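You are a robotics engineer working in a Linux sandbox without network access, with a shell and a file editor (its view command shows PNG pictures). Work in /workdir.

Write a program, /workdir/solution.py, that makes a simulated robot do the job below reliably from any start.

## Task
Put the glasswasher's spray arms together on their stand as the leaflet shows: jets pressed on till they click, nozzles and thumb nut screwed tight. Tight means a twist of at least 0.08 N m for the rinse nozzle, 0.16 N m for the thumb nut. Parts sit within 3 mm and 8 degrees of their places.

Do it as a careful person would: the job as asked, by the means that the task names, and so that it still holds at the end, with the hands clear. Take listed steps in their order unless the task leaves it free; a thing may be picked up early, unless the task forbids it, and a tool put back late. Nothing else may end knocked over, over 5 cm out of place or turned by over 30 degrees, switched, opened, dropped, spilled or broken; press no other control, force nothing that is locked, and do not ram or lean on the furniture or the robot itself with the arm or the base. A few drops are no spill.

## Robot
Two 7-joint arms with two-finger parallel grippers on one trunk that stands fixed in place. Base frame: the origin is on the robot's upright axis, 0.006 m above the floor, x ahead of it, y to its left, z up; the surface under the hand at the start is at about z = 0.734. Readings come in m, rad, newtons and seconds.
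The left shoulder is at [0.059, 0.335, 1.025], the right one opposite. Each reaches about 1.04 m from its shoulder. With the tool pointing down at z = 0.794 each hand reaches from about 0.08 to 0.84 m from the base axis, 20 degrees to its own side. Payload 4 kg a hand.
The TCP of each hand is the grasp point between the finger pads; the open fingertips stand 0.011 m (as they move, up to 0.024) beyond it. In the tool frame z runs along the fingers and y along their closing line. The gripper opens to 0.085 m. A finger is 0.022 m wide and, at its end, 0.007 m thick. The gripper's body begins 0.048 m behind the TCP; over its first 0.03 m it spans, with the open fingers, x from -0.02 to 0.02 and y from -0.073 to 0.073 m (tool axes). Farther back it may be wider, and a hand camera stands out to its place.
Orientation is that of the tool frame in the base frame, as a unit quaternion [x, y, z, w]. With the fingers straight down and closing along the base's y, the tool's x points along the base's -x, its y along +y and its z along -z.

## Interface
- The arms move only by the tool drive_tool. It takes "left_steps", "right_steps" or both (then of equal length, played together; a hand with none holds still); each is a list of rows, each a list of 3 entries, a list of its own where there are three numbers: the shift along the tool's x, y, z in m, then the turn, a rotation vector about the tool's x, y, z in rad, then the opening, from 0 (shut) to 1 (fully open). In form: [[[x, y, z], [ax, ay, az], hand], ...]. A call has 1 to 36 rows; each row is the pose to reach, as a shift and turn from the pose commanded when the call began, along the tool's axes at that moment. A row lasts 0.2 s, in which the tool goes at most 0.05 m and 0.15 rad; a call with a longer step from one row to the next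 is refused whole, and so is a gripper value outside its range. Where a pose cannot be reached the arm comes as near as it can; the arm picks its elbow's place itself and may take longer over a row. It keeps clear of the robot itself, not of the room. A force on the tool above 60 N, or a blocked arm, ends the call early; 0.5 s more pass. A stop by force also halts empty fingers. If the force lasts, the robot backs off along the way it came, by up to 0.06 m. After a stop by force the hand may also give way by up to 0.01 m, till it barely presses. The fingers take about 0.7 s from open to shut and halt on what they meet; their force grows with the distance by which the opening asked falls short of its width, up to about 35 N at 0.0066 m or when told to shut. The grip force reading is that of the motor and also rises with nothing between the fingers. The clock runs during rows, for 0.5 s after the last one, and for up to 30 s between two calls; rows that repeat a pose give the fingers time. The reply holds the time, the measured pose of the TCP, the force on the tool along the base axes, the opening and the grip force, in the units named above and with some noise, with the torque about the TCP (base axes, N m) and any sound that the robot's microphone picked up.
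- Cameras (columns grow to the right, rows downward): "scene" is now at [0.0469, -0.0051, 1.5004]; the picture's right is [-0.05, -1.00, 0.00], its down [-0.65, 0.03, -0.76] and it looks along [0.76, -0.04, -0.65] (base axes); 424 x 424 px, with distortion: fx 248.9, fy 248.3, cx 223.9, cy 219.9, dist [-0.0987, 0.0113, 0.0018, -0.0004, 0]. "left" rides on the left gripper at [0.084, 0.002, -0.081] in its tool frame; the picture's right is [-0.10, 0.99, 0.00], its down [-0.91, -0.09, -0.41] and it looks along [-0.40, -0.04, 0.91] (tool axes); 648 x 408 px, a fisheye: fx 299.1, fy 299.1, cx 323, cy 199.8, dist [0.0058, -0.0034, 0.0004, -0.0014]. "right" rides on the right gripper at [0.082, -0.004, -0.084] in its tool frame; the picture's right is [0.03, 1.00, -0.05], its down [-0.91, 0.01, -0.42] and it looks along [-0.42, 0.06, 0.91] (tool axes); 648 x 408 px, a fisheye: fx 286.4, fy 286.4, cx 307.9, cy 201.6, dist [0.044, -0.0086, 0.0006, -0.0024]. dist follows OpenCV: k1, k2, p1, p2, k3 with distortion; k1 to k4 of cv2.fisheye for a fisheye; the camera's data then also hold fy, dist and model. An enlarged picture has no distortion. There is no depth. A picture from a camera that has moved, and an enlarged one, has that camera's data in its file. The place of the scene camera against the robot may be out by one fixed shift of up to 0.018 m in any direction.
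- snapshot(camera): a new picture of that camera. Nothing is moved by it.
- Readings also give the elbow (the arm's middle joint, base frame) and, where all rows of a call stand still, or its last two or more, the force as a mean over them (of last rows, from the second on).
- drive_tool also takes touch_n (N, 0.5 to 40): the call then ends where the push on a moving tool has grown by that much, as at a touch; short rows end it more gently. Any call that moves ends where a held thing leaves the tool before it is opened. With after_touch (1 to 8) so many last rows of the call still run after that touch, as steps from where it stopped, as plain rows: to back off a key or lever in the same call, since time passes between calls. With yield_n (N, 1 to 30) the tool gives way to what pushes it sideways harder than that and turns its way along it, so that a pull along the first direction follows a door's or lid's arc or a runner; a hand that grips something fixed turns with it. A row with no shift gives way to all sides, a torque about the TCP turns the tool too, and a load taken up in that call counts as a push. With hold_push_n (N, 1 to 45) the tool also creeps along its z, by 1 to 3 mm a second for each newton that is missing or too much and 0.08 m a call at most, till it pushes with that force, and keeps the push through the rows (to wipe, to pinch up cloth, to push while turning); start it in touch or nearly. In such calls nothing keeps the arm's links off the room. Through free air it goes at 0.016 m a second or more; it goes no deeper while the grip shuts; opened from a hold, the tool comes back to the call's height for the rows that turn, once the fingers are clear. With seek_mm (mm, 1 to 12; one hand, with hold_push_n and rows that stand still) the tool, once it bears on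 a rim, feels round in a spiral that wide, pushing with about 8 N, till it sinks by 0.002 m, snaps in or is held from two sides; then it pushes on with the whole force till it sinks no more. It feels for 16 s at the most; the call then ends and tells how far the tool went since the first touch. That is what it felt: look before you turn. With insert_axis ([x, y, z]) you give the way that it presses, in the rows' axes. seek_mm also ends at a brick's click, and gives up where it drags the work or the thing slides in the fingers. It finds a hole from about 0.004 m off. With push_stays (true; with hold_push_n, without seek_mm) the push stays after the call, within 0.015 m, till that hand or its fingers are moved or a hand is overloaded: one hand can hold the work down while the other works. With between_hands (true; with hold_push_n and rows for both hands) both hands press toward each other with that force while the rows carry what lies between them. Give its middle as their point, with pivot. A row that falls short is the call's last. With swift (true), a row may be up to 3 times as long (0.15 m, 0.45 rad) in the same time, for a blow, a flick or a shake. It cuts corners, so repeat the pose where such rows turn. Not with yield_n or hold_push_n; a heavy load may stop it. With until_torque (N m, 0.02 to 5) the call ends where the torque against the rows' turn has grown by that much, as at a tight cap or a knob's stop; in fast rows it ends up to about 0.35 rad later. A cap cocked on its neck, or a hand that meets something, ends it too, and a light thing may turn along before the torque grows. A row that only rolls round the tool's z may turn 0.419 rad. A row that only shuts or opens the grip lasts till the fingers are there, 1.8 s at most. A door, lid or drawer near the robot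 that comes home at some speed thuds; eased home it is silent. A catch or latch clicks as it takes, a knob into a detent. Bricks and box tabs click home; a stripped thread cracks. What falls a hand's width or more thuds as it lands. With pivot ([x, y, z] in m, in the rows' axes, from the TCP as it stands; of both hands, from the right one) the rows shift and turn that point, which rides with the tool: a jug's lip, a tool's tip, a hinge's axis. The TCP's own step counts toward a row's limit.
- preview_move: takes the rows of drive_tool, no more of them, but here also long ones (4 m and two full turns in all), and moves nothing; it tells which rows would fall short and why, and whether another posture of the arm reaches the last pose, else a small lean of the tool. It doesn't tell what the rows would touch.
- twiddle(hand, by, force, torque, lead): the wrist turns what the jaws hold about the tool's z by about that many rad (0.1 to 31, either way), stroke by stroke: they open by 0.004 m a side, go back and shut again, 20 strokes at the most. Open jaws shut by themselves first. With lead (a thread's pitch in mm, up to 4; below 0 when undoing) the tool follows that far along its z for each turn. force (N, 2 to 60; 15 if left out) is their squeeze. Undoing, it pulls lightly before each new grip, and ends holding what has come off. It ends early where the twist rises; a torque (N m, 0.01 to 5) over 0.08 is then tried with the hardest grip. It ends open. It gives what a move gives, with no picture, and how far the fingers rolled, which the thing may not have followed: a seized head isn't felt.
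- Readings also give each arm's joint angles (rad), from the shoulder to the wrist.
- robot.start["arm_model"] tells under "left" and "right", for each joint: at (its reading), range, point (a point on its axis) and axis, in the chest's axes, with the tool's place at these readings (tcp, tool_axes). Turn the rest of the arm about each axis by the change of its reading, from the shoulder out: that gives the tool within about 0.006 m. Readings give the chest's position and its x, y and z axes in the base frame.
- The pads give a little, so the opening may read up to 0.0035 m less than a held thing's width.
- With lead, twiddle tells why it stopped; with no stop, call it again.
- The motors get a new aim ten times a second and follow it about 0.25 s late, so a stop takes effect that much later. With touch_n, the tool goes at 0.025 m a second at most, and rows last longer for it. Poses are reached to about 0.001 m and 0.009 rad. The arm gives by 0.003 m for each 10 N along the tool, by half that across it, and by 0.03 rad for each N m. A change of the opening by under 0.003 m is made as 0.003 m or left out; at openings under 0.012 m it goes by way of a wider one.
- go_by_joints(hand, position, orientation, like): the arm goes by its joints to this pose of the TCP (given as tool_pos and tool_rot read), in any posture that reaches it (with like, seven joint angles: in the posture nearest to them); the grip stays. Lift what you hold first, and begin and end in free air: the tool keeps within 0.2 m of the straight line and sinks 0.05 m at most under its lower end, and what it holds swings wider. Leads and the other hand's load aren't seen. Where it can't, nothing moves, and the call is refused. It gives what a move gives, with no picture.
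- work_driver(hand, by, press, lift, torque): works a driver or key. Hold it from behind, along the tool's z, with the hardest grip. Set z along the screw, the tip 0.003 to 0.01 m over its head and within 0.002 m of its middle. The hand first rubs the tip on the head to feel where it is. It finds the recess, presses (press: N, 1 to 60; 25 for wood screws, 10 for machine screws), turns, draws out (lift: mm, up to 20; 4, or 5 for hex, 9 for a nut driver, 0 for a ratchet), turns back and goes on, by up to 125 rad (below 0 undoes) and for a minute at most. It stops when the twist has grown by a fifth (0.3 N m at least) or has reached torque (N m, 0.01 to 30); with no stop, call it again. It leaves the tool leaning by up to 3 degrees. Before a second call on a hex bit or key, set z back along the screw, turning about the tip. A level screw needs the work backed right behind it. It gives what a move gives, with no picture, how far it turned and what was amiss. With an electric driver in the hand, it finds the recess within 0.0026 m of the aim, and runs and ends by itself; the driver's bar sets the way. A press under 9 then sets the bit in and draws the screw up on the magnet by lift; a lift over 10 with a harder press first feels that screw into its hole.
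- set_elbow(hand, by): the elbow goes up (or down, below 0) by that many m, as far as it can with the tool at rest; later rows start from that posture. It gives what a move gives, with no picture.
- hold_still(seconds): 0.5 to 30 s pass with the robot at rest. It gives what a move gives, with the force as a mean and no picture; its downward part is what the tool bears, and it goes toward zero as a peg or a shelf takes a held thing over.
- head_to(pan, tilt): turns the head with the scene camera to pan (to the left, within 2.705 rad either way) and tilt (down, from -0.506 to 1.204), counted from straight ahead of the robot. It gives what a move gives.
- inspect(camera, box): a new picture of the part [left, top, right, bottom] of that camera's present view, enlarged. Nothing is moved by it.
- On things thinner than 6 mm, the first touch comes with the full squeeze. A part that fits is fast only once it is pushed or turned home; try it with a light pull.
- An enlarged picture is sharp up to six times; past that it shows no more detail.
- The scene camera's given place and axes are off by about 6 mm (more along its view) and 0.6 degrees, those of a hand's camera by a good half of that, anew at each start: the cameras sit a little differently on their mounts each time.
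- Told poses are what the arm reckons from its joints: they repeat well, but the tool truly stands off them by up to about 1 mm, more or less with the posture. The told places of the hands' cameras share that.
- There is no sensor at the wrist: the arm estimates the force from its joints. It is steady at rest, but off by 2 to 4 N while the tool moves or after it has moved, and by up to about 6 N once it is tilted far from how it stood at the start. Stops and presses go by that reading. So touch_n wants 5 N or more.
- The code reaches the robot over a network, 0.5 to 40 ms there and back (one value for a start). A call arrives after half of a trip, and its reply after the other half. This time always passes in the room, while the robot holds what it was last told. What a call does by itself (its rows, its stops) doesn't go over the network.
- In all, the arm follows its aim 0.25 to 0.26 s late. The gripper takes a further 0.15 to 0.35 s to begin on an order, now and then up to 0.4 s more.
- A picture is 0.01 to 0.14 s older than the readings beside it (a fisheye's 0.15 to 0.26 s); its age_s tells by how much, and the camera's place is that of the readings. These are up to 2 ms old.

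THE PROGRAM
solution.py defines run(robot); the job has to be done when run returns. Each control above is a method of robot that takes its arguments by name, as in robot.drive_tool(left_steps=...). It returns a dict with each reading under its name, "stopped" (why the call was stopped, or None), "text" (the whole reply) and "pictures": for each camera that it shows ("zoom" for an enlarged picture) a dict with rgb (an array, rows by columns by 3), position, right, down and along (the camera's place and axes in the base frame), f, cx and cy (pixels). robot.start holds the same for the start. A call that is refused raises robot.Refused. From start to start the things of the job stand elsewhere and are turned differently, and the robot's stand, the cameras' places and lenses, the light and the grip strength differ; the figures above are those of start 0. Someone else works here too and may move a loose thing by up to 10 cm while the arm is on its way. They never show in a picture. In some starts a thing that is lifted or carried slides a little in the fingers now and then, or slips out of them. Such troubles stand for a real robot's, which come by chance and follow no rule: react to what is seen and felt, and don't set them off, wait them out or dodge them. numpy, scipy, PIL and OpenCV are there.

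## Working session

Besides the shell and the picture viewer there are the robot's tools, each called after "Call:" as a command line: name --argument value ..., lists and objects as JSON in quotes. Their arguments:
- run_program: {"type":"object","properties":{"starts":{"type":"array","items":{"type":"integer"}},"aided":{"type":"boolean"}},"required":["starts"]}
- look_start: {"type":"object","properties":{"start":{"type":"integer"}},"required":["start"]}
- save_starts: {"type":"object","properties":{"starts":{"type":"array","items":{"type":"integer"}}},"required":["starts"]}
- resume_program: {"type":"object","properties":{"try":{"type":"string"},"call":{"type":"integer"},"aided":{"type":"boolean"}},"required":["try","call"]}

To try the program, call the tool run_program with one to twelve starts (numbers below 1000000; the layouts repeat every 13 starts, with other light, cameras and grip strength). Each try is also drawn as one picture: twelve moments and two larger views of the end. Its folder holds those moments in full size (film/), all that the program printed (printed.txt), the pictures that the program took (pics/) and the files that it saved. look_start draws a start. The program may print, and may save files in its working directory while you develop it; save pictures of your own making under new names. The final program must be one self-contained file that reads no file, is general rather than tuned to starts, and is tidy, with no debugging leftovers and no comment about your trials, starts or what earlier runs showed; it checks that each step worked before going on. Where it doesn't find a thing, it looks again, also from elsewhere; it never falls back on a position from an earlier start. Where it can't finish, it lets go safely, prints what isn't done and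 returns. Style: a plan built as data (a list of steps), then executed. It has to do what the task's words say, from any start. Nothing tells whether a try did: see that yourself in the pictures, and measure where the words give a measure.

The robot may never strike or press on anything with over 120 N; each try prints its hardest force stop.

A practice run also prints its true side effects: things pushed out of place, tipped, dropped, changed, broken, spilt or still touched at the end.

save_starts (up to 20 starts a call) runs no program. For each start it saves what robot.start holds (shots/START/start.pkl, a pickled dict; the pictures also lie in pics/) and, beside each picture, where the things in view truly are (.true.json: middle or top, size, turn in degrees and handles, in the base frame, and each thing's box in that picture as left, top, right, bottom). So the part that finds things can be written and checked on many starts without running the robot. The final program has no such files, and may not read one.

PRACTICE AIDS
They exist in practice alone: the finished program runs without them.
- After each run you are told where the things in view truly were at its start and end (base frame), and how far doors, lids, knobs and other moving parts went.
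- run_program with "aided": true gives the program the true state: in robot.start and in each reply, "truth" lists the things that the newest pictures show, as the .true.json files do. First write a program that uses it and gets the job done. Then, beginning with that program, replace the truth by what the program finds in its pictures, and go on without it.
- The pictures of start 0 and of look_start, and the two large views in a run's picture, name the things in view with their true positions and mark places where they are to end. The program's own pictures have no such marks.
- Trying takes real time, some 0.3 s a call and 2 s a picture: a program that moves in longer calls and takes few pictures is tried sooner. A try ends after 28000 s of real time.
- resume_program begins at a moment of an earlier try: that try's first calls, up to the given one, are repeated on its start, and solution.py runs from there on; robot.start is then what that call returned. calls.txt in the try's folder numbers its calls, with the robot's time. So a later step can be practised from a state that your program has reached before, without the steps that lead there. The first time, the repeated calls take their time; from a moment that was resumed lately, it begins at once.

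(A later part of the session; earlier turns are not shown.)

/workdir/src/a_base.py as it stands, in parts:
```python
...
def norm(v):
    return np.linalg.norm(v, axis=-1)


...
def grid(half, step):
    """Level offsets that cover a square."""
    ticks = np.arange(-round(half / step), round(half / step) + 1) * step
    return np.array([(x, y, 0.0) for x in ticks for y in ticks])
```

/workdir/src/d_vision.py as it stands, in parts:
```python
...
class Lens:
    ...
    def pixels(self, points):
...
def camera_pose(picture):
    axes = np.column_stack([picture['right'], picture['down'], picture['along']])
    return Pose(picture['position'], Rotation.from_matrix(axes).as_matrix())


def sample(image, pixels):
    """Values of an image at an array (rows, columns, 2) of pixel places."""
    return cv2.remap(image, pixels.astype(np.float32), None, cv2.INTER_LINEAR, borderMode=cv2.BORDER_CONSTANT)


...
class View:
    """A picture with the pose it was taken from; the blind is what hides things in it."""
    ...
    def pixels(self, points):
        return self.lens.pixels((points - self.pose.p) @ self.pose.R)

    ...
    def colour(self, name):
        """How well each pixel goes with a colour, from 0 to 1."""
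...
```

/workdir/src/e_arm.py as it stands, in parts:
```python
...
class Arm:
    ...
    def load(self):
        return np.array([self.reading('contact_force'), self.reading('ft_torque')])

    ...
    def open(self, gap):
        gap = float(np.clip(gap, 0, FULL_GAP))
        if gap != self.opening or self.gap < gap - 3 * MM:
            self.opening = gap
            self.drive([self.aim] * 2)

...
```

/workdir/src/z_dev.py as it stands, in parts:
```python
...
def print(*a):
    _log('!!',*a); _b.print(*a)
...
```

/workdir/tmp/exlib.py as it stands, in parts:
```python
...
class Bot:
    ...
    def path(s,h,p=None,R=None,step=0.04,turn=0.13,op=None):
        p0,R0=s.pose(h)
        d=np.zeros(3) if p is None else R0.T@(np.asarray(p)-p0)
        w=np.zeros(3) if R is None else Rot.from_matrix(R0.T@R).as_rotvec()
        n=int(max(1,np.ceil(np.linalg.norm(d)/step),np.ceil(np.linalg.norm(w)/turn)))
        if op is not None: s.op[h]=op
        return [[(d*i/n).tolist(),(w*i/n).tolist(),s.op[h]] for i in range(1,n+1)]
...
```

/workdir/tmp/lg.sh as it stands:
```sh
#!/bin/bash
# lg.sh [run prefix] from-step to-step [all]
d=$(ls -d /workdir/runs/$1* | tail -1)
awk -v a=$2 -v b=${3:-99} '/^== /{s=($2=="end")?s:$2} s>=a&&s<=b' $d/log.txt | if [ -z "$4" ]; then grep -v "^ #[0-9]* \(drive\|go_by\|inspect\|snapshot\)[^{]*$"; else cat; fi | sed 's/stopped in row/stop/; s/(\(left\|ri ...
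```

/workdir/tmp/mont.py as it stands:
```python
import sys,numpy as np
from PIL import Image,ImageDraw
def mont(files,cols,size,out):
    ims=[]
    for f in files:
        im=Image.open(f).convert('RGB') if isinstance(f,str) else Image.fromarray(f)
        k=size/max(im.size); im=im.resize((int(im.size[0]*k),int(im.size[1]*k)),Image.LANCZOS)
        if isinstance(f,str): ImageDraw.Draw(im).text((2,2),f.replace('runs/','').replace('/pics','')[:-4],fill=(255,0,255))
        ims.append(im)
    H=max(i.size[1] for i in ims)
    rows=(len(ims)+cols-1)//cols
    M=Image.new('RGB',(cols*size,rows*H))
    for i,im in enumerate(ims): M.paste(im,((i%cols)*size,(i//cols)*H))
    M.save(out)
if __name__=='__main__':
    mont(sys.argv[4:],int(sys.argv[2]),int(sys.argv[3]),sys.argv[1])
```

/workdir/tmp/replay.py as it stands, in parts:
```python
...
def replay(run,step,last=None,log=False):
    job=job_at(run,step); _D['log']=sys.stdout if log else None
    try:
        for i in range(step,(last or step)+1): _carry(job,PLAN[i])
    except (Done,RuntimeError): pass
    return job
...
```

Call:
run_program --starts '[1,9,7]' --aided true

```text
start 1: the program ran to its end; ended at 216 s after 120 calls; force stops 0; side effects: none; picture: runs/028_start1/film.png
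truly, at the start (base frame, m): spindle stand middle [0.724, -0.079, 0.812], turned -85.0 degrees; bearing bush middle [0.556, -0.307, 0.759], turned 52.0 degrees; wash arm middle [0.679, 0.3, 0.765], turned 169.0 degrees; spacer sleeve middle [0.727, -0.329, 0.767], turned -76.0 degrees; rinse arm middle [0.694, -0.472, 0.763], turned -172.0 degrees; bearing bush middle [0.554, -0.382, 0.759], turned -163.0 degrees; wash jet middle [0.763, 0.207, 0.761], turned -121.0 degrees; wash jet middle [0.671, -0.36, 0.761], turned -62.0 degrees; wash jet middle [0.648, 0.17, 0.761], turned 170.0 degrees; wash jet middle [0.758, 0.141, 0.761], turned 121.0 degrees; rinse nozzle middle [0.658, -0.294, 0.762], turned -162.0 degrees; rinse nozzle middle [0.633, 0.232, 0.762], turned -63.0 degrees; thumb nut middle [0.717, -0.388, 0.762], turned -127.0 degrees; parts tray middle [0.694, 0.234, 0.756], turned -94.0 degrees; parts tray middle [0.68, -0.388, 0.756], turned -84.0 degrees
truly, at the end (base frame, m): spindle stand middle [0.724, -0.079, 0.812], turned -85.0 degrees; bearing bush middle [0.556, -0.307, 0.759], turned 52.0 degrees; wash arm middle [0.679, 0.3, 0.765], turned 169.0 degrees; spacer sleeve middle [0.727, -0.329, 0.767], turned -76.0 degrees; rinse arm middle [0.694, -0.472, 0.763], turned -172.0 degrees; bearing bush middle [0.554, -0.382, 0.759], turned -163.0 degrees; wash jet middle [0.763, 0.207, 0.761], turned -121.0 degrees; wash jet middle [0.671, -0.36, 0.761], turned -62.0 degrees; wash jet middle [0.648, 0.17, 0.761], turned 170.0 degrees; wash jet middle [0.758, 0.141, 0.761], turned 121.0 degrees; rinse nozzle middle [0.658, -0.294, 0.762], turned -162.0 degrees; rinse nozzle middle [0.633, 0.232, 0.762], turned -63.0 degrees; thumb nut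 middle [0.717, -0.388, 0.762], turned -127.0 degrees; parts tray middle [0.68, -0.388, 0.756], turned -84.0 degrees; parts tray middle [0.694, 0.234, 0.756], turned -94.0 degrees
calibrate the hand cameras: the wash arm is not where it was seen
calibrate the hand cameras: the wash arm is not where it was seen
calibrate the hand cameras: the wash arm is not where it was seen
calibrate the hand cameras: the wash arm is not where it was seen
calibrate the hand cameras: the wash arm is not where it was seen
Not done: calibrate the hand cameras; find the parts; find the stand; put on the lower bush; put on the wash arm; click on jet 1; click on jet 2; click on jet 3; click on jet 4; put on the sleeve; put on the rinse arm; put on nozzle 1; put on nozzle 2; screw nozzle 1 tight; screw nozzle 2 tight; put on the upper bush; put on the thumb nut; screw the thumb nut tight; set the arms as the leaflet shows

start 9: the program ran to its end; ended at 1391 s after 625 calls; force stops 0; side effects: none; picture: runs/028_start9/film.png
truly, at the start (base frame, m): spindle stand middle [0.568, -0.441, 0.808], turned -153.0 degrees; bearing bush middle [0.308, -0.529, 0.75], turned -92.0 degrees; wash arm middle [0.836, -0.176, 0.757], turned 126.0 degrees; spacer sleeve middle [0.421, -0.673, 0.758], turned 140.0 degrees; rinse arm middle [0.277, -0.725, 0.754], turned 141.0 degrees; bearing bush middle [0.248, -0.599, 0.75], turned 55.0 degrees; wash jet middle [0.835, -0.283, 0.752], turned -44.0 degrees; wash jet middle [0.761, -0.234, 0.752], turned -30.0 degrees; wash jet middle [0.713, -0.27, 0.752], turned -96.0 degrees; rinse nozzle middle [0.347, -0.596, 0.754], turned -46.0 degrees; rinse nozzle middle [0.338, -0.653, 0.754], turned 2.0 degrees; thumb nut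 middle [0.373, -0.692, 0.753], turned 158.0 degrees; parts tray middle [0.334, -0.679, 0.746], turned -131.0 degrees; glasswasher arm set leaflet middle [0.653, -0.775, 0.872], turned -134.0 degrees
truly, at the end (base frame, m): spindle stand middle [0.568, -0.441, 0.808], turned -153.0 degrees; bearing bush middle [0.568, -0.441, 0.767], turned -97.0 degrees; wash arm middle [0.568, -0.441, 0.788], turned -154.0 degrees; spacer sleeve middle [0.568, -0.441, 0.814], turned 131.0 degrees; rinse arm middle [0.568, -0.441, 0.84], turned 116.0 degrees; bearing bush middle [0.568, -0.441, 0.856], turned 73.0 degrees; wash jet middle [0.459, -0.494, 0.803], turned -24.0 degrees; wash jet middle [0.509, -0.47, 0.803], turned -71.0 degrees; wash jet middle [0.627, -0.412, 0.803], turned -121.0 degrees; wash jet middle [0.677, -0.387, 0.803], turned -173.0 degrees; rinse nozzle middle [0.611, -0.527, 0.854], turned 47.0 degrees; rinse nozzle middle [0.526, -0.355, 0.854], turned 91.0 degrees; thumb nut middle [0.568, -0.441, 0.875], turned 142.0 degrees; parts tray middle [0.334, -0.679, 0.746], turned -131.0 degrees
put on the wash arm: the right arm was stopped: stopped in row 31 (right hand): the arm was blocked (upper arm on something outside); the commanded pose is now the measured one
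put on the wash arm: the right arm was stopped: stopped in row 31 (right hand): the arm was blocked (upper arm on something outside); the commanded pose is now the measured one
click on jet 4: the jet is not where it was seen
put on the upper bush: the bush is no longer between the fingers
The spray arms are assembled.

start 7: the program ran to its end; ended at 75 s after 47 calls; force stops 0; side effects: none; picture: runs/028_start7/film.png
truly, at the start (base frame, m): spindle stand middle [0.725, -0.052, 0.813], turned -127.0 degrees; bearing bush middle [0.593, -0.318, 0.752], turned 69.0 degrees; wash arm middle [0.654, 0.292, 0.759], turned 14.0 degrees; spacer sleeve middle [0.749, -0.329, 0.761], turned 24.0 degrees; rinse arm middle [0.706, -0.442, 0.756], turned -170.0 degrees; bearing bush middle [0.613, -0.408, 0.752], turned 134.0 degrees; wash jet middle [0.751, 0.182, 0.754], turned -77.0 degrees; wash jet middle [0.637, 0.196, 0.754], turned 175.0 degrees; wash jet middle [0.67, 0.144, 0.754], turned -168.0 degrees; wash jet middle [0.752, 0.136, 0.754], turned 82.0 degrees; rinse nozzle middle [0.657, -0.314, 0.756], turned -36.0 degrees; rinse nozzle middle [0.673, -0.393, 0.756], turned -6.0 degrees; thumb nut middle [0.755, -0.387, 0.755], turned -107.0 degrees; parts tray middle [0.711, -0.389, 0.748], turned -87.0 degrees; parts tray middle [0.684, 0.206, 0.748], turned -71.0 degrees
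truly, at the end (base frame, m): spindle stand middle [0.725, -0.052, 0.813], turned -127.0 degrees; bearing bush middle [0.593, -0.318, 0.752], turned 69.0 degrees; wash arm middle [0.654, 0.292, 0.759], turned 14.0 degrees; spacer sleeve middle [0.749, -0.329, 0.761], turned 24.0 degrees; rinse arm middle [0.706, -0.442, 0.756], turned -170.0 degrees; bearing bush middle [0.613, -0.408, 0.752], turned 134.0 degrees; wash jet middle [0.751, 0.182, 0.754], turned -77.0 degrees; wash jet middle [0.637, 0.196, 0.754], turned 175.0 degrees; wash jet middle [0.67, 0.144, 0.754], turned -168.0 degrees; wash jet middle [0.752, 0.136, 0.754], turned 82.0 degrees; rinse nozzle middle [0.657, -0.314, 0.756], turned -36.0 degrees; rinse nozzle middle [0.673, -0.393, 0.756], turned -6.0 degrees; thumb nut middle [0.755, -0.387, 0.755], turned -107.0 degrees
calibrate the hand cameras: a tray is not where it was seen
calibrate the hand cameras: a tray is not where it was seen
calibrate the hand cameras: a tray is not where it was seen
calibrate the hand cameras: a tray is not where it was seen
calibrate the hand cameras: a tray is not where it was seen
Not done: calibrate the hand cameras; find the parts; find the stand; put on the lower bush; put on the wash arm; click on jet 1; click on jet 2; click on jet 3; click on jet 4; put on the sleeve; put on the rinse arm; put on nozzle 1; put on nozzle 2; screw nozzle 1 tight; screw nozzle 2 tight; put on the upper bush; put on the thumb nut; screw the thumb nut tight; set the arms as the leaflet shows
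```

```bash
cd /workdir; ls -la --time-style=full-iso runs/028*/log.txt | cut -c30-; grep "^==" runs/028_start9/log.txt; tail -qn1 runs/028_start[17]/log.txt; tmp/lg.sh 028_start1 0 1 | head -50 | cut -c1-150; tmp/lg.sh 028_start7 0 1 | tail -12
```

```text
7 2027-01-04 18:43:09.469342449 +0000 runs/028_start1/log.txt
1 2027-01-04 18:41:13.403613642 +0000 runs/028_start7/log.txt
0 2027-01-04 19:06:09.339099654 +0000 runs/028_start9/log.txt
== 0 find the trays  (call 0, t 0, cpu 0, wall 0)
== 1 calibrate the hand cameras  (call 4, t 15, cpu 1, wall 12)
== 2 find the parts  (call 16, t 38, cpu 3, wall 32)
== 3 find the stand  (call 25, t 53, cpu 7, wall 49)
== 4 put on the lower bush  (call 28, t 59, cpu 8, wall 54)
== 5 put on the wash arm  (call 53, t 120, cpu 9, wall 117)
== 6 click on jet 1  (call 133, t 320, cpu 23, wall 301)
== 7 click on jet 2  (call 180, t 397, cpu 27, wall 382)
== 8 click on jet 3  (call 209, t 438, cpu 30, wall 433)
== 9 click on jet 4  (call 236, t 482, cpu 32, wall 480)
== 10 put on the sleeve  (call 281, t 563, cpu 38, wall 559)
== 11 put on the rinse arm  (call 306, t 616, cpu 42, wall 610)
== 12 put on nozzle 1  (call 328, t 665, cpu 46, wall 662)
== 13 put on nozzle 2  (call 359, t 718, cpu 51, wall 723)
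== 14 screw nozzle 1 tight  (call 381, t 758, cpu 54, wall 769)
== 15 screw nozzle 2 tight  (call 426, t 887, cpu 58, wall 946)
== 16 put on the upper bush  (call 477, t 1018, cpu 61, wall 1114)
== 17 put on the thumb nut  (call 518, t 1090, cpu 66, wall 1179)
== 18 screw the thumb nut tight  (call 540, t 1127, cpu 69, wall 1215)
== 19 set the arms as the leaflet shows  (call 595, t 1338, cpu 72, wall 1507)
== end (call 625, t 1391, cpu 75, wall 1561)
== end (call 120, t 216, cpu 14, wall 182)
== end (call 47, t 75, cpu 4, wall 65)
== 0 find the trays (call 0, t 0, cpu 0, wall 0)
== 1 calibrate the hand cameras (call 4, t 16, cpu 1, wall 12)
 outline_tray [697 232 755] [304 253]
 candidates white r=15 0.25 0.12
 candidates blue r=23 0.76 0.10
 candidates black r=12 0.33 0.23
 candidates yellow r=8 0.71 0.62
 candidates white r=16 0.20 0.14
 candidates blue r=25 0.75 0.13
 candidates black r=13 0.32 0.20
 candidates yellow r=9 0.68 0.60
 candidates white r=17 0.18 0.14
 candidates blue r=27 0.22 0.10
 candidates black r=14 0.31 0.21
 candidates yellow r=10 0.66 0.49
 search calibrate [0.92 0.92 0.92 0.92]
 search calibrate [0.84 0.84 0.84 0.84]
 search calibrate [0.83 0.83 0.83 0.82]
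 search calibrate [0.92 0.92 0.92 0.92]
 search calibrate [0.85 0.85 0.85 0.84]
 search calibrate [0.33 0.33 0.33 0.33]
!! calibrate the hand cameras: the wash arm is not where it was seen
 outline_tray [695 232 755] [305 255]
 candidates white r=15 0.26 0.14
 candidates blue r=23 0.76 0.28
 candidates black r=12 0.16 0.15
 candidates yellow r=8 0.71 0.66
 candidates white r=16 0.16 0.15
 candidates blue r=25 0.75 0.27
 candidates black r=13 0.21 0.14
 candidates yellow r=9 0.69 0.65
 candidates white r=17 0.19 0.14
 candidates blue r=27 0.28 0.27
 candidates black r=14 0.14 0.00
 candidates yellow r=10 0.64 0.50
 search calibrate [0.92 0.92 0.92 0.92]
 search calibrate [0.83 0.83 0.83 0.83]
 search calibrate [0.84 0.84 0.84 0.84]
 search calibrate [0.92 0.92 0.92 0.92]
 search calibrate [0.84 0.84 0.84 0.84]
 search calibrate [0.32 0.32 0.32 0.32]
!! calibrate the hand cameras: the wash arm is not where it was seen
 outline_tray [694 232 755] [305 254]
 candidates white r=15 0.24 0.17
 candidates blue r=23 0.77 0.23
 candidates black r=12 0.20 0.13
 candidates yellow r=8 0.71 0.66
 candidates white r=16 0.21 0.16
 candidates blue r=25 0.76 0.23
 candidates black r=13 0.14 0.01
 search calibrate [0.92 0.92 0.91 0.29]
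 search calibrate [0.90 0.90 0.90 0.40]
 search calibrate [0.96 0.96 0.96 0.96]
 search calibrate [0.95 0.95 0.95 0.95]
 calibrate left wash arm [-3.3 1.9 9.4] [0.09 -0.05 0.05] size 1.0715 table 0.7410
!! calibrate the hand cameras: a tray is not where it was seen
!! calibrate the hand cameras: a tray is not where it was seen
!! calibrate the hand cameras: a tray is not where it was seen
!! calibrate the hand cameras: a tray is not where it was seen
!! calibrate the hand cameras: a tray is not where it was seen
!! Not done: calibrate the hand cameras; find the parts; find the stand; put on the lower bush; put on the wash arm; click on jet 1; click on jet 2; click on jet 3; click on jet 4; put on the sleeve; 
== end (call 47, t 75, cpu 4, wall 65)
```

View /workdir/runs/028_start9/film.png

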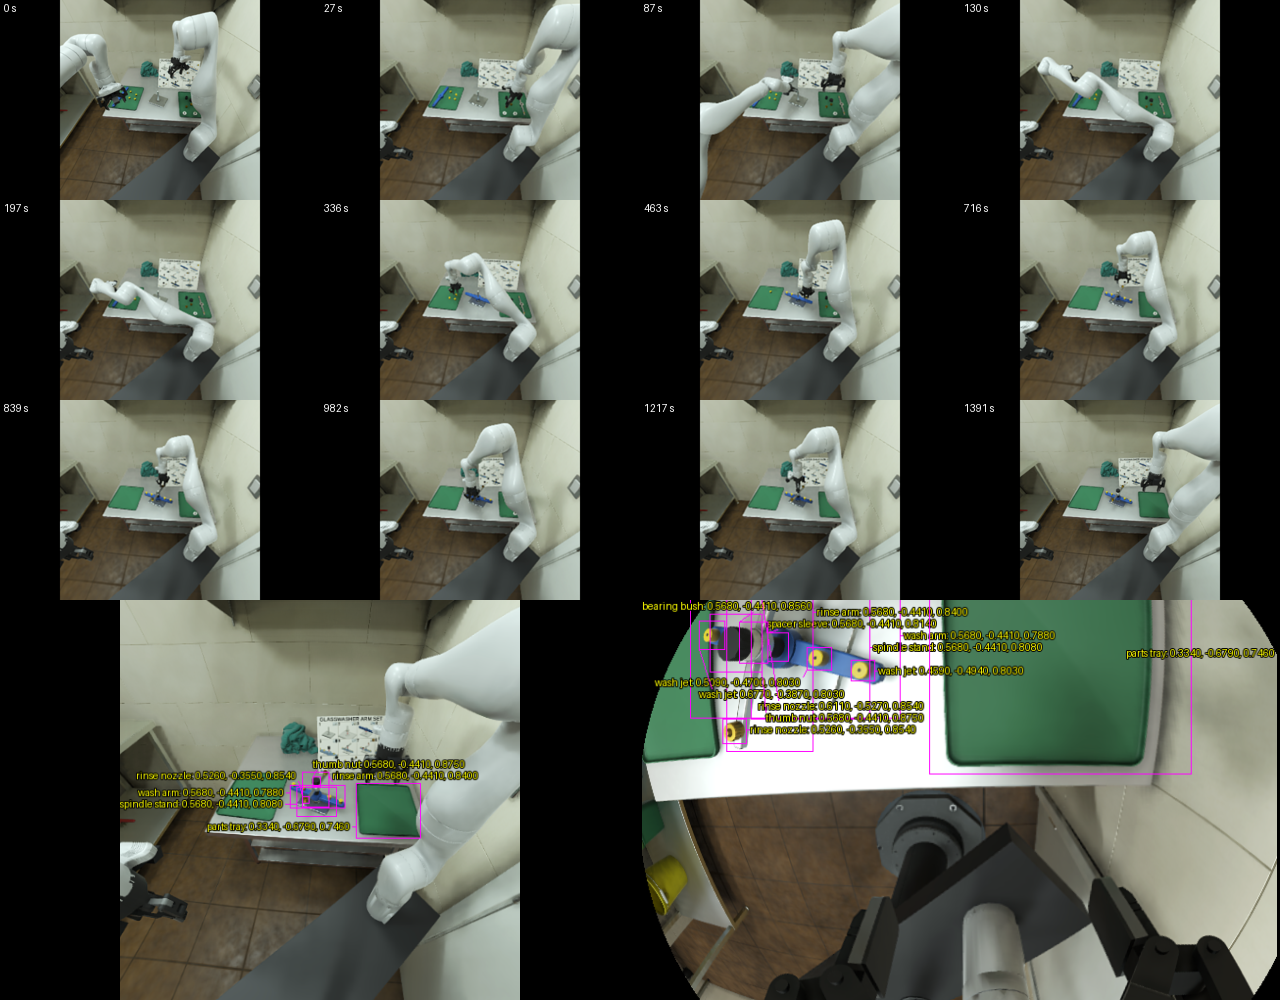

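```bash
cd /workdir && tmp/lg.sh 028_start9 5 5 all | grep -v "candidates\|search" | cut -c1-140 | head -36; tmp/lg.sh 028_start9 5 5 | grep choose_grasp;  tmp/lg.sh 028_start9 14 19 | grep "choose\|try_twist\|heights_on\|!!\|^==" | cut -c1-170
```

```text
== 5 put on the wash arm (call 53, t 120, cpu 9, wall 117)
 choose_grasp right lean 0.66 at [-8 -1 26] twist -1.05->0.80 stretch 0.716->0.408
 #54 drive l n=3 t=122 p=[601.2 -321.0 957.1] F=[-1 1 -1] gap=84.8 q3=-0.44 q4=0.98 q7=0.2 
 #55 go_by l n=0 t=125 p=[297.9 147.1 1036.7] F=[-1 0 0] gap=84.8 q3=0.12 q4=1.89 q7=0.0 
 #56 go_by r n=0 t=130 p=[823.3 -173.6 956.9] F=[-3 -2 -1] gap=85.3 q3=0.23 q4=0.34 q7=-1.3 
 #57 drive r n=14 t=134 p=[833.1 -169.2 803.7] F=[-2 -1 0] gap=85.3 q3=0.20 q4=0.48 q7=-1.4 
 #58 drive r n=2 t=135 p=[833.1 -169.2 803.6] F=[-2 -1 -0] gap=62.4 q3=0.20 q4=0.48 q7=-1.4 
 #59 inspect [228, 156, 480, 408]
 check_loose wash arm err[1.4 0.3 -3.2] yaw -0.3 tilt 0.0/0
 #60 drive r n=3 t=136 p=[832.5 -169.7 800.1] F=[-2 -1 -0] gap=62.4 q3=0.20 q4=0.49 q7=-1.4 
 #61 drive r n=12 t=139 p=[832.5 -169.9 766.0] F=[-2 -1 -1] gap=62.1 q3=0.21 q4=0.50 q7=-1.5 {'touch_n': 8} 
 #62 drive r n=2 t=141 p=[831.9 -169.6 766.9] F=[-2 0 -1] gap=49.1 q3=0.21 q4=0.50 q7=-1.5 
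 #63 drive r n=4 t=142 p=[832.4 -170.2 785.6] F=[-1 -1 -1] gap=49.1 q3=0.21 q4=0.50 q7=-1.5 
 #64 drive r n=33 t=150 p=[580.3 -460.3 937.3] F=[0 -5 -2] gap=49.1 q3=-1.32 q4=1.84 q7=0.3 stop 31 : the arm was blocked (upper arm on some
!! put on the wash arm: the right arm was stopped: stop 31 : the arm was blocked (upper arm on something outside); the commanded pose is now
 #65 drive r n=31 t=157 p=[831.9 -170.2 790.7] F=[-1 0 -2] gap=49.1 q3=0.38 q4=0.50 q7=-1.4 
 #66 drive r n=18 t=161 p=[832.8 -169.9 766.8] F=[-1 0 0] gap=49.1 q3=0.39 q4=0.50 q7=-1.4 {'touch_n': 6} 
 #67 drive r n=2 t=162 p=[832.4 -170.0 765.7] F=[-1 -0 -1] gap=62.4 q3=0.39 q4=0.50 q7=-1.4 
 #68 drive r n=6 t=164 p=[832.4 -170.1 810.9] F=[-2 -1 -0] gap=62.4 q3=0.38 q4=0.50 q7=-1.4 
 #69 drive r n=2 t=165 p=[832.4 -170.0 810.9] F=[-2 -1 -1] gap=68.3 q3=0.39 q4=0.50 q7=-1.4 
 #70 drive r n=7 t=167 p=[824.0 -173.7 957.0] F=[-4 -1 -1] gap=68.3 q3=0.38 q4=0.34 q7=-1.2 
 #71 go_by r n=0 t=172 p=[506.8 -435.7 988.0] F=[-1 -2 -0] gap=68.3 q3=0.13 q4=1.80 q7=0.1 
 #72 drive r n=4 t=173 p=[507.0 -436.0 988.3] F=[-1 -3 0] gap=68.3 q3=0.13 q4=1.80 q7=0.1 
 #73 drive r n=2 t=174 p=[507.0 -436.0 988.3] F=[-1 -3 0] gap=85.3 q3=0.13 q4=1.80 q7=0.1 
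 #74 inspect [191, 19, 481, 309]
 track [569.4 -441.0 736.5] 26.9 stand err[1.4 0.0 -2.8] yaw -0.1 tilt 0.0/0
 #75 go_by r n=0 t=177 p=[293.5 -636.3 1032.9] F=[-1 -1 -1] gap=85.3 q3=0.20 q4=1.91 q7=0.0 
 #76 drive r n=4 t=178 p=[294.3 -636.2 1032.6] F=[-1 -1 -1] gap=85.3 q3=0.20 q4=1.90 q7=0.0 
 #77 inspect [182, 9, 492, 319]
 #78 snapshot 
 outline_tray [336 -682 752] [305 275]
 take_stock nozzle[1.5 -1.9 -3.1] sleeve[1.4 -2.5 -2.3] bush[1.7 -3.0 -2.0] nozzle[1.5 -2.6 -3.0] nut[2.1 -2.1 -2.4] rinse arm[1.5 -2.6 -1.9
 #79 go_by r n=0 t=186 p=[742.3 -237.2 1032.4] F=[-1 -1 -0] gap=85.3 q3=0.13 q4=0.75 q7=0.1 
 #80 drive r n=4 t=187 p=[742.1 -237.8 1032.8] F=[-1 -1 -1] gap=85.3 q3=0.13 q4=0.75 q7=0.1 
 #81 inspect [178, 6, 494, 322]
 #82 snapshot 
 choose_grasp right lean 0.66 at [-8 -1 26] twist -1.05->0.80 stretch 0.716->0.408
 choose_grasp right lean 0.66 at [-8 -1 26] twist -1.04->0.79 stretch 0.715->0.407
 choose_grasp right lean 0.80 at [-9 0 25] twist -1.07->0.69 stretch 0.716->0.373
== 14 screw nozzle 1 tight (call 381, t 758, cpu 54, wall 769)
 choose_stance right lean 0.00 swing 1.6
 try_twist 0.31 dT 0.28 dF 0.34 grip 44.9 [609.0 -528.0 854.0] yaw 45.0 tilt 0 | [568.0 -440.0 840.0] yaw 115.0 tilt 0
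 search heights_on [0.64 0.64 0.63]
 heights_on [0.6]nozzle err[-0.0 0.7 -2.6] tilt 0.5/0
== 15 screw nozzle 2 tight (call 426, t 887, cpu 58, wall 946)
 choose_stance right lean 0.00 swing 1.3
 try_twist 0.37 dT 0.39 dF 0.35 grip 44.5 [531.0 -352.0 854.0] yaw 87.0 tilt 0 | [568.0 -441.0 840.0] yaw 112.0 tilt 0
 search heights_on [0.68 0.67 0.66]
 heights_on [0.9]nozzle err[0.6 1.0 -2.9] tilt 0.2/0
== 16 put on the upper bush (call 477, t 1018, cpu 61, wall 1114)
 choose_grasp right lean 0.00 at [0 0 26] twist 0.00->-0.10 stretch 0.336->0.544
!! put on the upper bush: the bush is no longer between the fingers
 choose_grasp right lean 0.15 at [-2 0 28] twist 0.75->0.16 stretch 0.304->0.498
 search heights_on [0.63 0.63 0.62]
 heights_on [-0.3]bush err[0.7 0.7 -3.3] tilt 0.0/0
== 17 put on the thumb nut (call 518, t 1090, cpu 66, wall 1179)
 choose_grasp right lean 0.15 at [-2 0 27] twist 0.00->0.17 stretch 0.436->0.503
 search heights_on [0.67 0.66 0.66]
 heights_on [7.6]nut err[0.9 0.5 -3.1] tilt 0.0/0
== 18 screw the thumb nut tight (call 540, t 1127, cpu 69, wall 1215)
 choose_stance right lean 0.00 swing 2.4
 try_twist 0.40 dT 0.40 dF -0.00 grip 44.8 [568.0 -441.0 875.0] yaw 142.0 tilt 0 | [568.0 -441.0 808.0] yaw -153.0 tilt 0
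 search heights_on [0.61 0.60 0.60]
 heights_on [-0.3]nut err[0.4 0.2 -3.1] tilt 0.0/0
== 19 set the arms as the leaflet shows (call 595, t 1338, cpu 72, wall 1507)
!! The spray arms are assembled.
== end (call 625, t 1391, cpu 75, wall 1561)
```

```bash
cd /workdir && ls runs/028_start9/film | head -30 | tr '\n' ' '; ls runs/028_start7/pics | grep png | tr '\n' ' '; ls runs/028_start1/pics | grep png | head -16| tr '\n' ' '
```

```text
00_0s.png 01_27s.png 02_87s.png 03_130s.png 04_197s.png 05_336s.png 06_463s.png 07_716s.png 08_839s.png 09_982s.png 10_1217s.png 11_1391s.png 000_left.png 000_right.png 000_scene.png 001_scene.png 006_scene.png 010_zoom.png 011_left.png 015_zoom.png 018_zoom.png 022_zoom.png 026_zoom.png 030_zoom.png 034_zoom.png 037_zoom.png 042_zoom.png 043_right.png 046_zoom.png 047_right.png 049_zoom.png 050_right.png 052_zoom.png 053_right.png 055_zoom.png 056_right.png 000_left.png 000_right.png 000_scene.png 001_scene.png 006_scene.png 009_zoom.png 010_left.png 014_zoom.png 018_zoom.png 021_zoom.png 025_zoom.png 029_zoom.png 033_zoom.png 038_zoom.png 039_left.png 043_zoom.png 
```

```bash
cd /workdir && python3 tmp/mont.py tmp/a.png 3 430 runs/028_start7/pics/006_scene.png runs/028_start7/pics/043_right.png runs/028_start1/pics/033_zoom.png; tmp/lg.sh 028_start9 16 16 all | grep -v "candidates\|search" | cut -c1-150 | head -32
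```

```text
== 16 put on the upper bush (call 477, t 1018, cpu 61, wall 1114)
 choose_grasp right lean 0.00 at [0 0 26] twist 0.00->-0.10 stretch 0.336->0.544
 #478 drive r n=3 t=1020 p=[490.1 -390.2 956.3] F=[-2 -1 -1] gap=85.3 q3=0.13 q4=1.68 q7=-0.1 
 #479 go_by r n=0 t=1023 p=[249.7 -602.2 956.8] F=[0 -2 -0] gap=84.8 q3=0.18 q4=2.00 q7=0.0 
 #480 drive r n=14 t=1026 p=[249.6 -602.2 795.4] F=[0 -0 0] gap=85.3 q3=0.13 q4=2.22 q7=0.1 
 #481 drive r n=2 t=1028 p=[249.6 -602.1 795.4] F=[0 -0 1] gap=45.1 q3=0.13 q4=2.22 q7=0.1 
 #482 inspect [283, 190, 425, 332]
 check_loose bush err[0.8 0.2 -2.8] tilt 0.0/0
 #483 drive r n=3 t=1029 p=[249.1 -599.3 791.3] F=[1 -1 1] gap=45.1 q3=0.12 q4=2.23 q7=0.1 
 #484 drive r n=9 t=1031 p=[249.0 -598.3 766.1] F=[-0 0 2] gap=45.1 q3=0.10 q4=2.25 q7=0.2 {'touch_n': 8} 
 #485 drive r n=2 t=1033 p=[248.7 -598.5 766.6] F=[0 -0 1] gap=30.8 q3=0.09 q4=2.25 q7=0.2 
 #486 drive r n=4 t=1034 p=[249.5 -599.0 786.6] F=[-0 -2 -1] gap=30.8 q3=0.11 q4=2.24 q7=0.2 
 #487 drive r n=26 t=1036 p=[283.3 -575.0 809.9] F=[-1 -1 -2] gap=0.0 q3=0.12 q4=2.21 q7=0.1 stop 5 : the held thing left the tool; the commanded pose
!! put on the upper bush: the bush is no longer between the fingers
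 #488 drive r n=2 t=1037 p=[283.2 -575.0 810.0] F=[-1 -1 -2] gap=5.9 q3=0.12 q4=2.21 q7=0.1 
 #489 drive r n=7 t=1039 p=[283.3 -575.1 956.7] F=[-0 -1 -1] gap=5.9 q3=0.17 q4=2.00 q7=0.0 
 #490 go_by r n=0 t=1042 p=[506.0 -432.5 988.6] F=[-1 -2 -2] gap=5.9 q3=0.14 q4=1.80 q7=0.1 
 #491 drive r n=4 t=1044 p=[506.0 -432.5 988.6] F=[-1 -2 -1] gap=5.9 q3=0.14 q4=1.80 q7=0.1 
 #492 drive r n=2 t=1045 p=[506.0 -432.5 988.6] F=[-1 -2 -2] gap=85.3 q3=0.14 q4=1.81 q7=0.1 
 #493 inspect [190, 20, 480, 310]
 track [569.5 -440.9 736.6] 26.9 stand err[1.5 0.1 -2.8] yaw -0.1 tilt 0.0/0; rel 3.1 wash arm err[2.4 -0.8 -1.4] yaw -0.0 tilt 0.5/0; rel 85.6 rinse 
 #494 go_by r n=0 t=1049 p=[294.3 -635.9 1032.1] F=[-2 0 1] gap=85.3 q3=0.25 q4=1.91 q7=0.0 
 #495 drive r n=4 t=1050 p=[294.5 -635.9 1032.6] F=[-2 0 1] gap=85.3 q3=0.25 q4=1.91 q7=0.0 
 #496 inspect [182, 10, 492, 320]
 #497 snapshot 
 outline_tray [336 -682 752] [305 274]
 take_stock bush[1.7 -3.2 -2.1] nut[2.3 -2.3 -2.4]
 choose_grasp right lean 0.15 at [-2 0 28] twist 0.75->0.16 stretch 0.304->0.498
 #498 go_by r n=0 t=1055 p=[265.5 -589.8 956.5] F=[-0 -1 1] gap=85.3 q3=0.24 q4=2.09 q7=1.0 
 #499 drive r n=14 t=1058 p=[265.7 -589.4 796.3] F=[-1 -1 -1] gap=85.3 q3=-0.01 q4=2.32 q7=1.3 
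 #500 drive r n=2 t=1060 p=[265.7 -589.4 796.4] F=[-1 -1 -0] gap=44.3 q3=-0.01 q4=2.32 q7=1.3 
 #501 inspect [285, 199, 425, 339]
```

View /workdir/tmp/a.png

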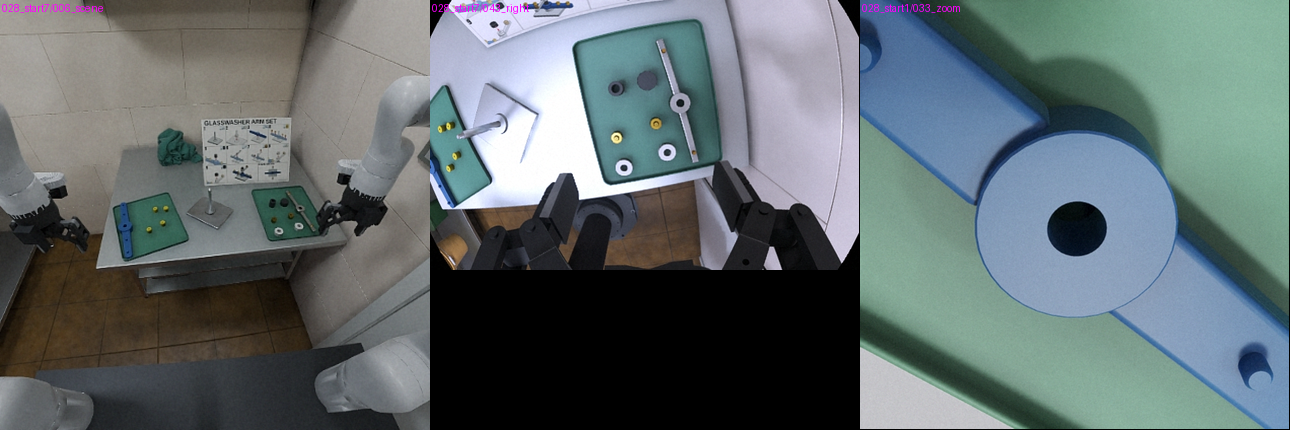

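```bash
cd /workdir && tmp/lg.sh 028_start9 14 15 | grep "stroke\|sight" | cut -c1-110 | sed 's/\.0//g' | awk 'NR<3||NR>11'; tmp/lg.sh 028_start9 18 19 | grep "stroke\|sight\|track" | cut -c1-200 | sed 's/\.0 / /g' | tail -9; cat > tmp/c.py <<'E'
exec(open('/workdir/tmp/dev.py').read())
import json,os
for cam in ('scene','left','right'):
  out=[]
  for k in range(34):
    if not os.path.exists(f'shots/{k}/start.pkl'): continue
    s=pickle.load(open(f'shots/{k}/start.pkl','rb')); p=s['pictures'][cam]; v=View(p,camera_pose(p)); L=np.log(v.rgb+6); C=np.dstack([L[...,0]-L[...,1],L[...,2]-L[...,1]])
    T=json.load(open(f'shots/{k}/pics/000_{cam}.true.json'))['things']
    for t in T:
        if t['name']=='parts tray':
            P=np.array(t['centre'])+grid(.08,.02); c=np.median(sample(C,v.pixels(P)[None])[0],0)
            m=(v.rgb.max(2)<245)&(v.rgb[...,1]>np.percentile(v.rgb[...,1],55))&(norm(C)<.3); w=np.median(C[m],0)
            if c[0]<-.1: out.append((*c,*w,*(c-w)))
  o=np.array(out); print(cam,len(o),'\n',np.percentile(o,[0,10,50,90,100],axis=0).round(2))
E
python3 tmp/c.py
```

```text
 sight [611.2 -526 864.9] moved [-0 0.1 -0]
 stroke [611 -527 857] yaw -132 tilt 0 | [568 -441 840] yaw 116 tilt 0 q3 0.12
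 stroke [611 -526 854] yaw 55 tilt 0 | [568 -440 840] yaw 116 tilt 0 q3 0.13
 stroke [610 -527 854] yaw 46 tilt 0 | [568 -441 840] yaw 116 tilt 0 q3 0.14
 stroke [610 -527 854] yaw 46 tilt 0 | [568 -441 840] yaw 116 tilt 0 q3 0.13
 sight [527.8 -352.1 865.2] moved [-0.3 0.1 -0.4]
 stroke [528 -353 857] yaw -71 tilt 0 | [568 -441 840] yaw 115 tilt 0 q3 0.13
 stroke [528 -353 857] yaw -145 tilt 0 | [568 -441 840] yaw 115 tilt 0 q3 0.13
 stroke [527 -354 857] yaw 142 tilt 0 | [568 -441 840] yaw 115 tilt 0 q3 0.12
 stroke [528 -353 856] yaw 68 tilt 0 | [568 -441 840] yaw 115 tilt 0 q3 0.11
 stroke [527 -354 856] yaw -8 tilt 0 | [568 -441 840] yaw 115 tilt 0 q3 0.13
 stroke [527 -353 856] yaw -83 tilt 0 | [568 -441 840] yaw 115 tilt 0 q3 0.12
 stroke [528 -353 856] yaw -152 tilt 0 | [568 -441 840] yaw 114 tilt 0 q3 0.11
 stroke [527 -353 855] yaw 133 tilt 0 | [568 -440 840] yaw 115 tilt 0 q3 0.11
 stroke [527 -353 855] yaw 61 tilt 0 | [568 -440 840] yaw 115 tilt 0 q3 0.13
 stroke [527 -354 855] yaw -15 tilt 0 | [568 -441 840] yaw 115 tilt 0 q3 0.12
 stroke [527 -353 855] yaw -90 tilt 0 | [568 -440 840] yaw 115 tilt 0 q3 0.12
 stroke [527 -354 854] yaw -163 tilt 0 | [568 -441 840] yaw 115 tilt 0 q3 0.11
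 stroke [527 -354 854] yaw 122 tilt 0 | [568 -441 840] yaw 115 tilt 0 q3 0.11
 stroke [527 -354 854] yaw 89 tilt 0 | [568 -441 840] yaw 115 tilt 0 q3 0.13
 stroke [527 -354 854] yaw 90 tilt 0 | [568 -441 840] yaw 115 tilt 0 q3 0.12
 stroke [527 -354 854] yaw 89 tilt 0 | [568 -441 840] yaw 115 tilt 0 q3 0.11
 track [569.6 -440.7 736.5] 26.8 stand err[1.6 0.3 -2.8] yaw -0.2 tilt 0.0/0; rel -0.5 wash arm err[2.5 -0 -1.5] yaw 0.3 tilt 0.3/0; rel 81.5 rinse arm err[1.7 0.1 -2.2] yaw 0.4 tilt 1.0/0
 search track [0.54 0.54]
 search track_arm [0.69 0.69 0.69]
 search track_arm [0.49 0.23 0.20]
 track [568.6 -440.6 736.4] 26 stand err[0.6 0.4 -2.9] yaw -1 tilt 0.0/0; rel 0.2 wash arm err[0.7 0.2 -2.4] yaw 0.2 tilt 0.5/0; rel 82.4 rinse arm err[0.2 0.5 -3.3] yaw 0.4 tilt 0.5/0
 search track [0.55 0.54]
 search track_arm [0.62 0.62 0.62]
 search track_arm [0.57 0.54 0.38]
 track [570.3 -440.9 736.6] 27.6 stand err[2.3 0.1 -2.7] yaw 0.6 tilt 0.0/0; rel -1.3 wash arm err[2.6 0.1 -1.6] yaw 0.3 tilt 0.5/0; rel 89 rinse arm err[1.8 -0.3 -2.3] yaw 0.6 tilt 0.9/0
scene 53 
 [[-0.66 -0.45 -0.11 -0.2  -0.67 -0.43]
 [-0.57 -0.41 -0.04 -0.13 -0.59 -0.3 ]
 [-0.48 -0.27  0.01 -0.05 -0.5  -0.21]
 [-0.41 -0.15  0.09  0.   -0.43 -0.13]
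 [-0.36 -0.1   0.1   0.03 -0.4  -0.07]]
left 50 
 [[-0.66 -0.45 -0.1  -0.16 -0.57 -0.34]
 [-0.56 -0.32 -0.07 -0.11 -0.54 -0.27]
 [-0.48 -0.25  0.   -0.04 -0.48 -0.21]
 [-0.4  -0.19  0.05  0.01 -0.41 -0.13]
 [-0.29 -0.15  0.07  0.03 -0.32 -0.1 ]]
right 54 
 [[-0.63 -0.4  -0.05 -0.18 -0.68 -0.33]
 [-0.54 -0.36 -0.01 -0.16 -0.55 -0.26]
 [-0.47 -0.27  0.03 -0.07 -0.5  -0.2 ]
 [-0.39 -0.18  0.1   0.03 -0.45 -0.11]
 [-0.32 -0.01  0.15  0.1  -0.41 -0.08]]
```

```bash
cd /workdir && cat > tmp/t.py <<'E'
exec(open('/workdir/tmp/replay.py').read())
_to=tray_outlines; S=[]
def tray_outlines(views,*a):
    r=_to(views,*a); print(a,[o.mean(0) for o in r]); S.append(views[-1]); return r
job=replay('028_start7',1)
v=S[1]; L=np.log(v.rgb+6); print((L[150,300]-L[150,300,1]),(L[80,350]-L[80,350,1]),L[100,550]-L[100,550,1])
mont([np.uint8(np.dstack([v.colour('green')]*3)*255)],1,400,'tmp/a.png')
E
python3 tmp/t.py 2>&1 | grep -v "not where"
```

```text
(0.755, array([0.6852, 0.2066, 0.755 ]), 0.3) [array([0.6851, 0.2065, 0.755 ])]
(np.float64(0.756043712342749), array([ 0.7385, -0.3732,  0.74  ]), 0.3) []
(np.float64(0.756043712342749), array([ 0.7385, -0.3732,  0.74  ]), 0.3) []
(np.float64(0.756043712342749), array([ 0.7385, -0.3732,  0.74  ]), 0.3) []
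(np.float64(0.756043712342749), array([ 0.7385, -0.3732,  0.74  ]), 0.3) []
(np.float64(0.756043712342749), array([ 0.7385, -0.3732,  0.74  ]), 0.3) []
[-0.3574  0.      0.0464] [0.02   0.     0.0456] [0.0263 0.     0.0785]
```

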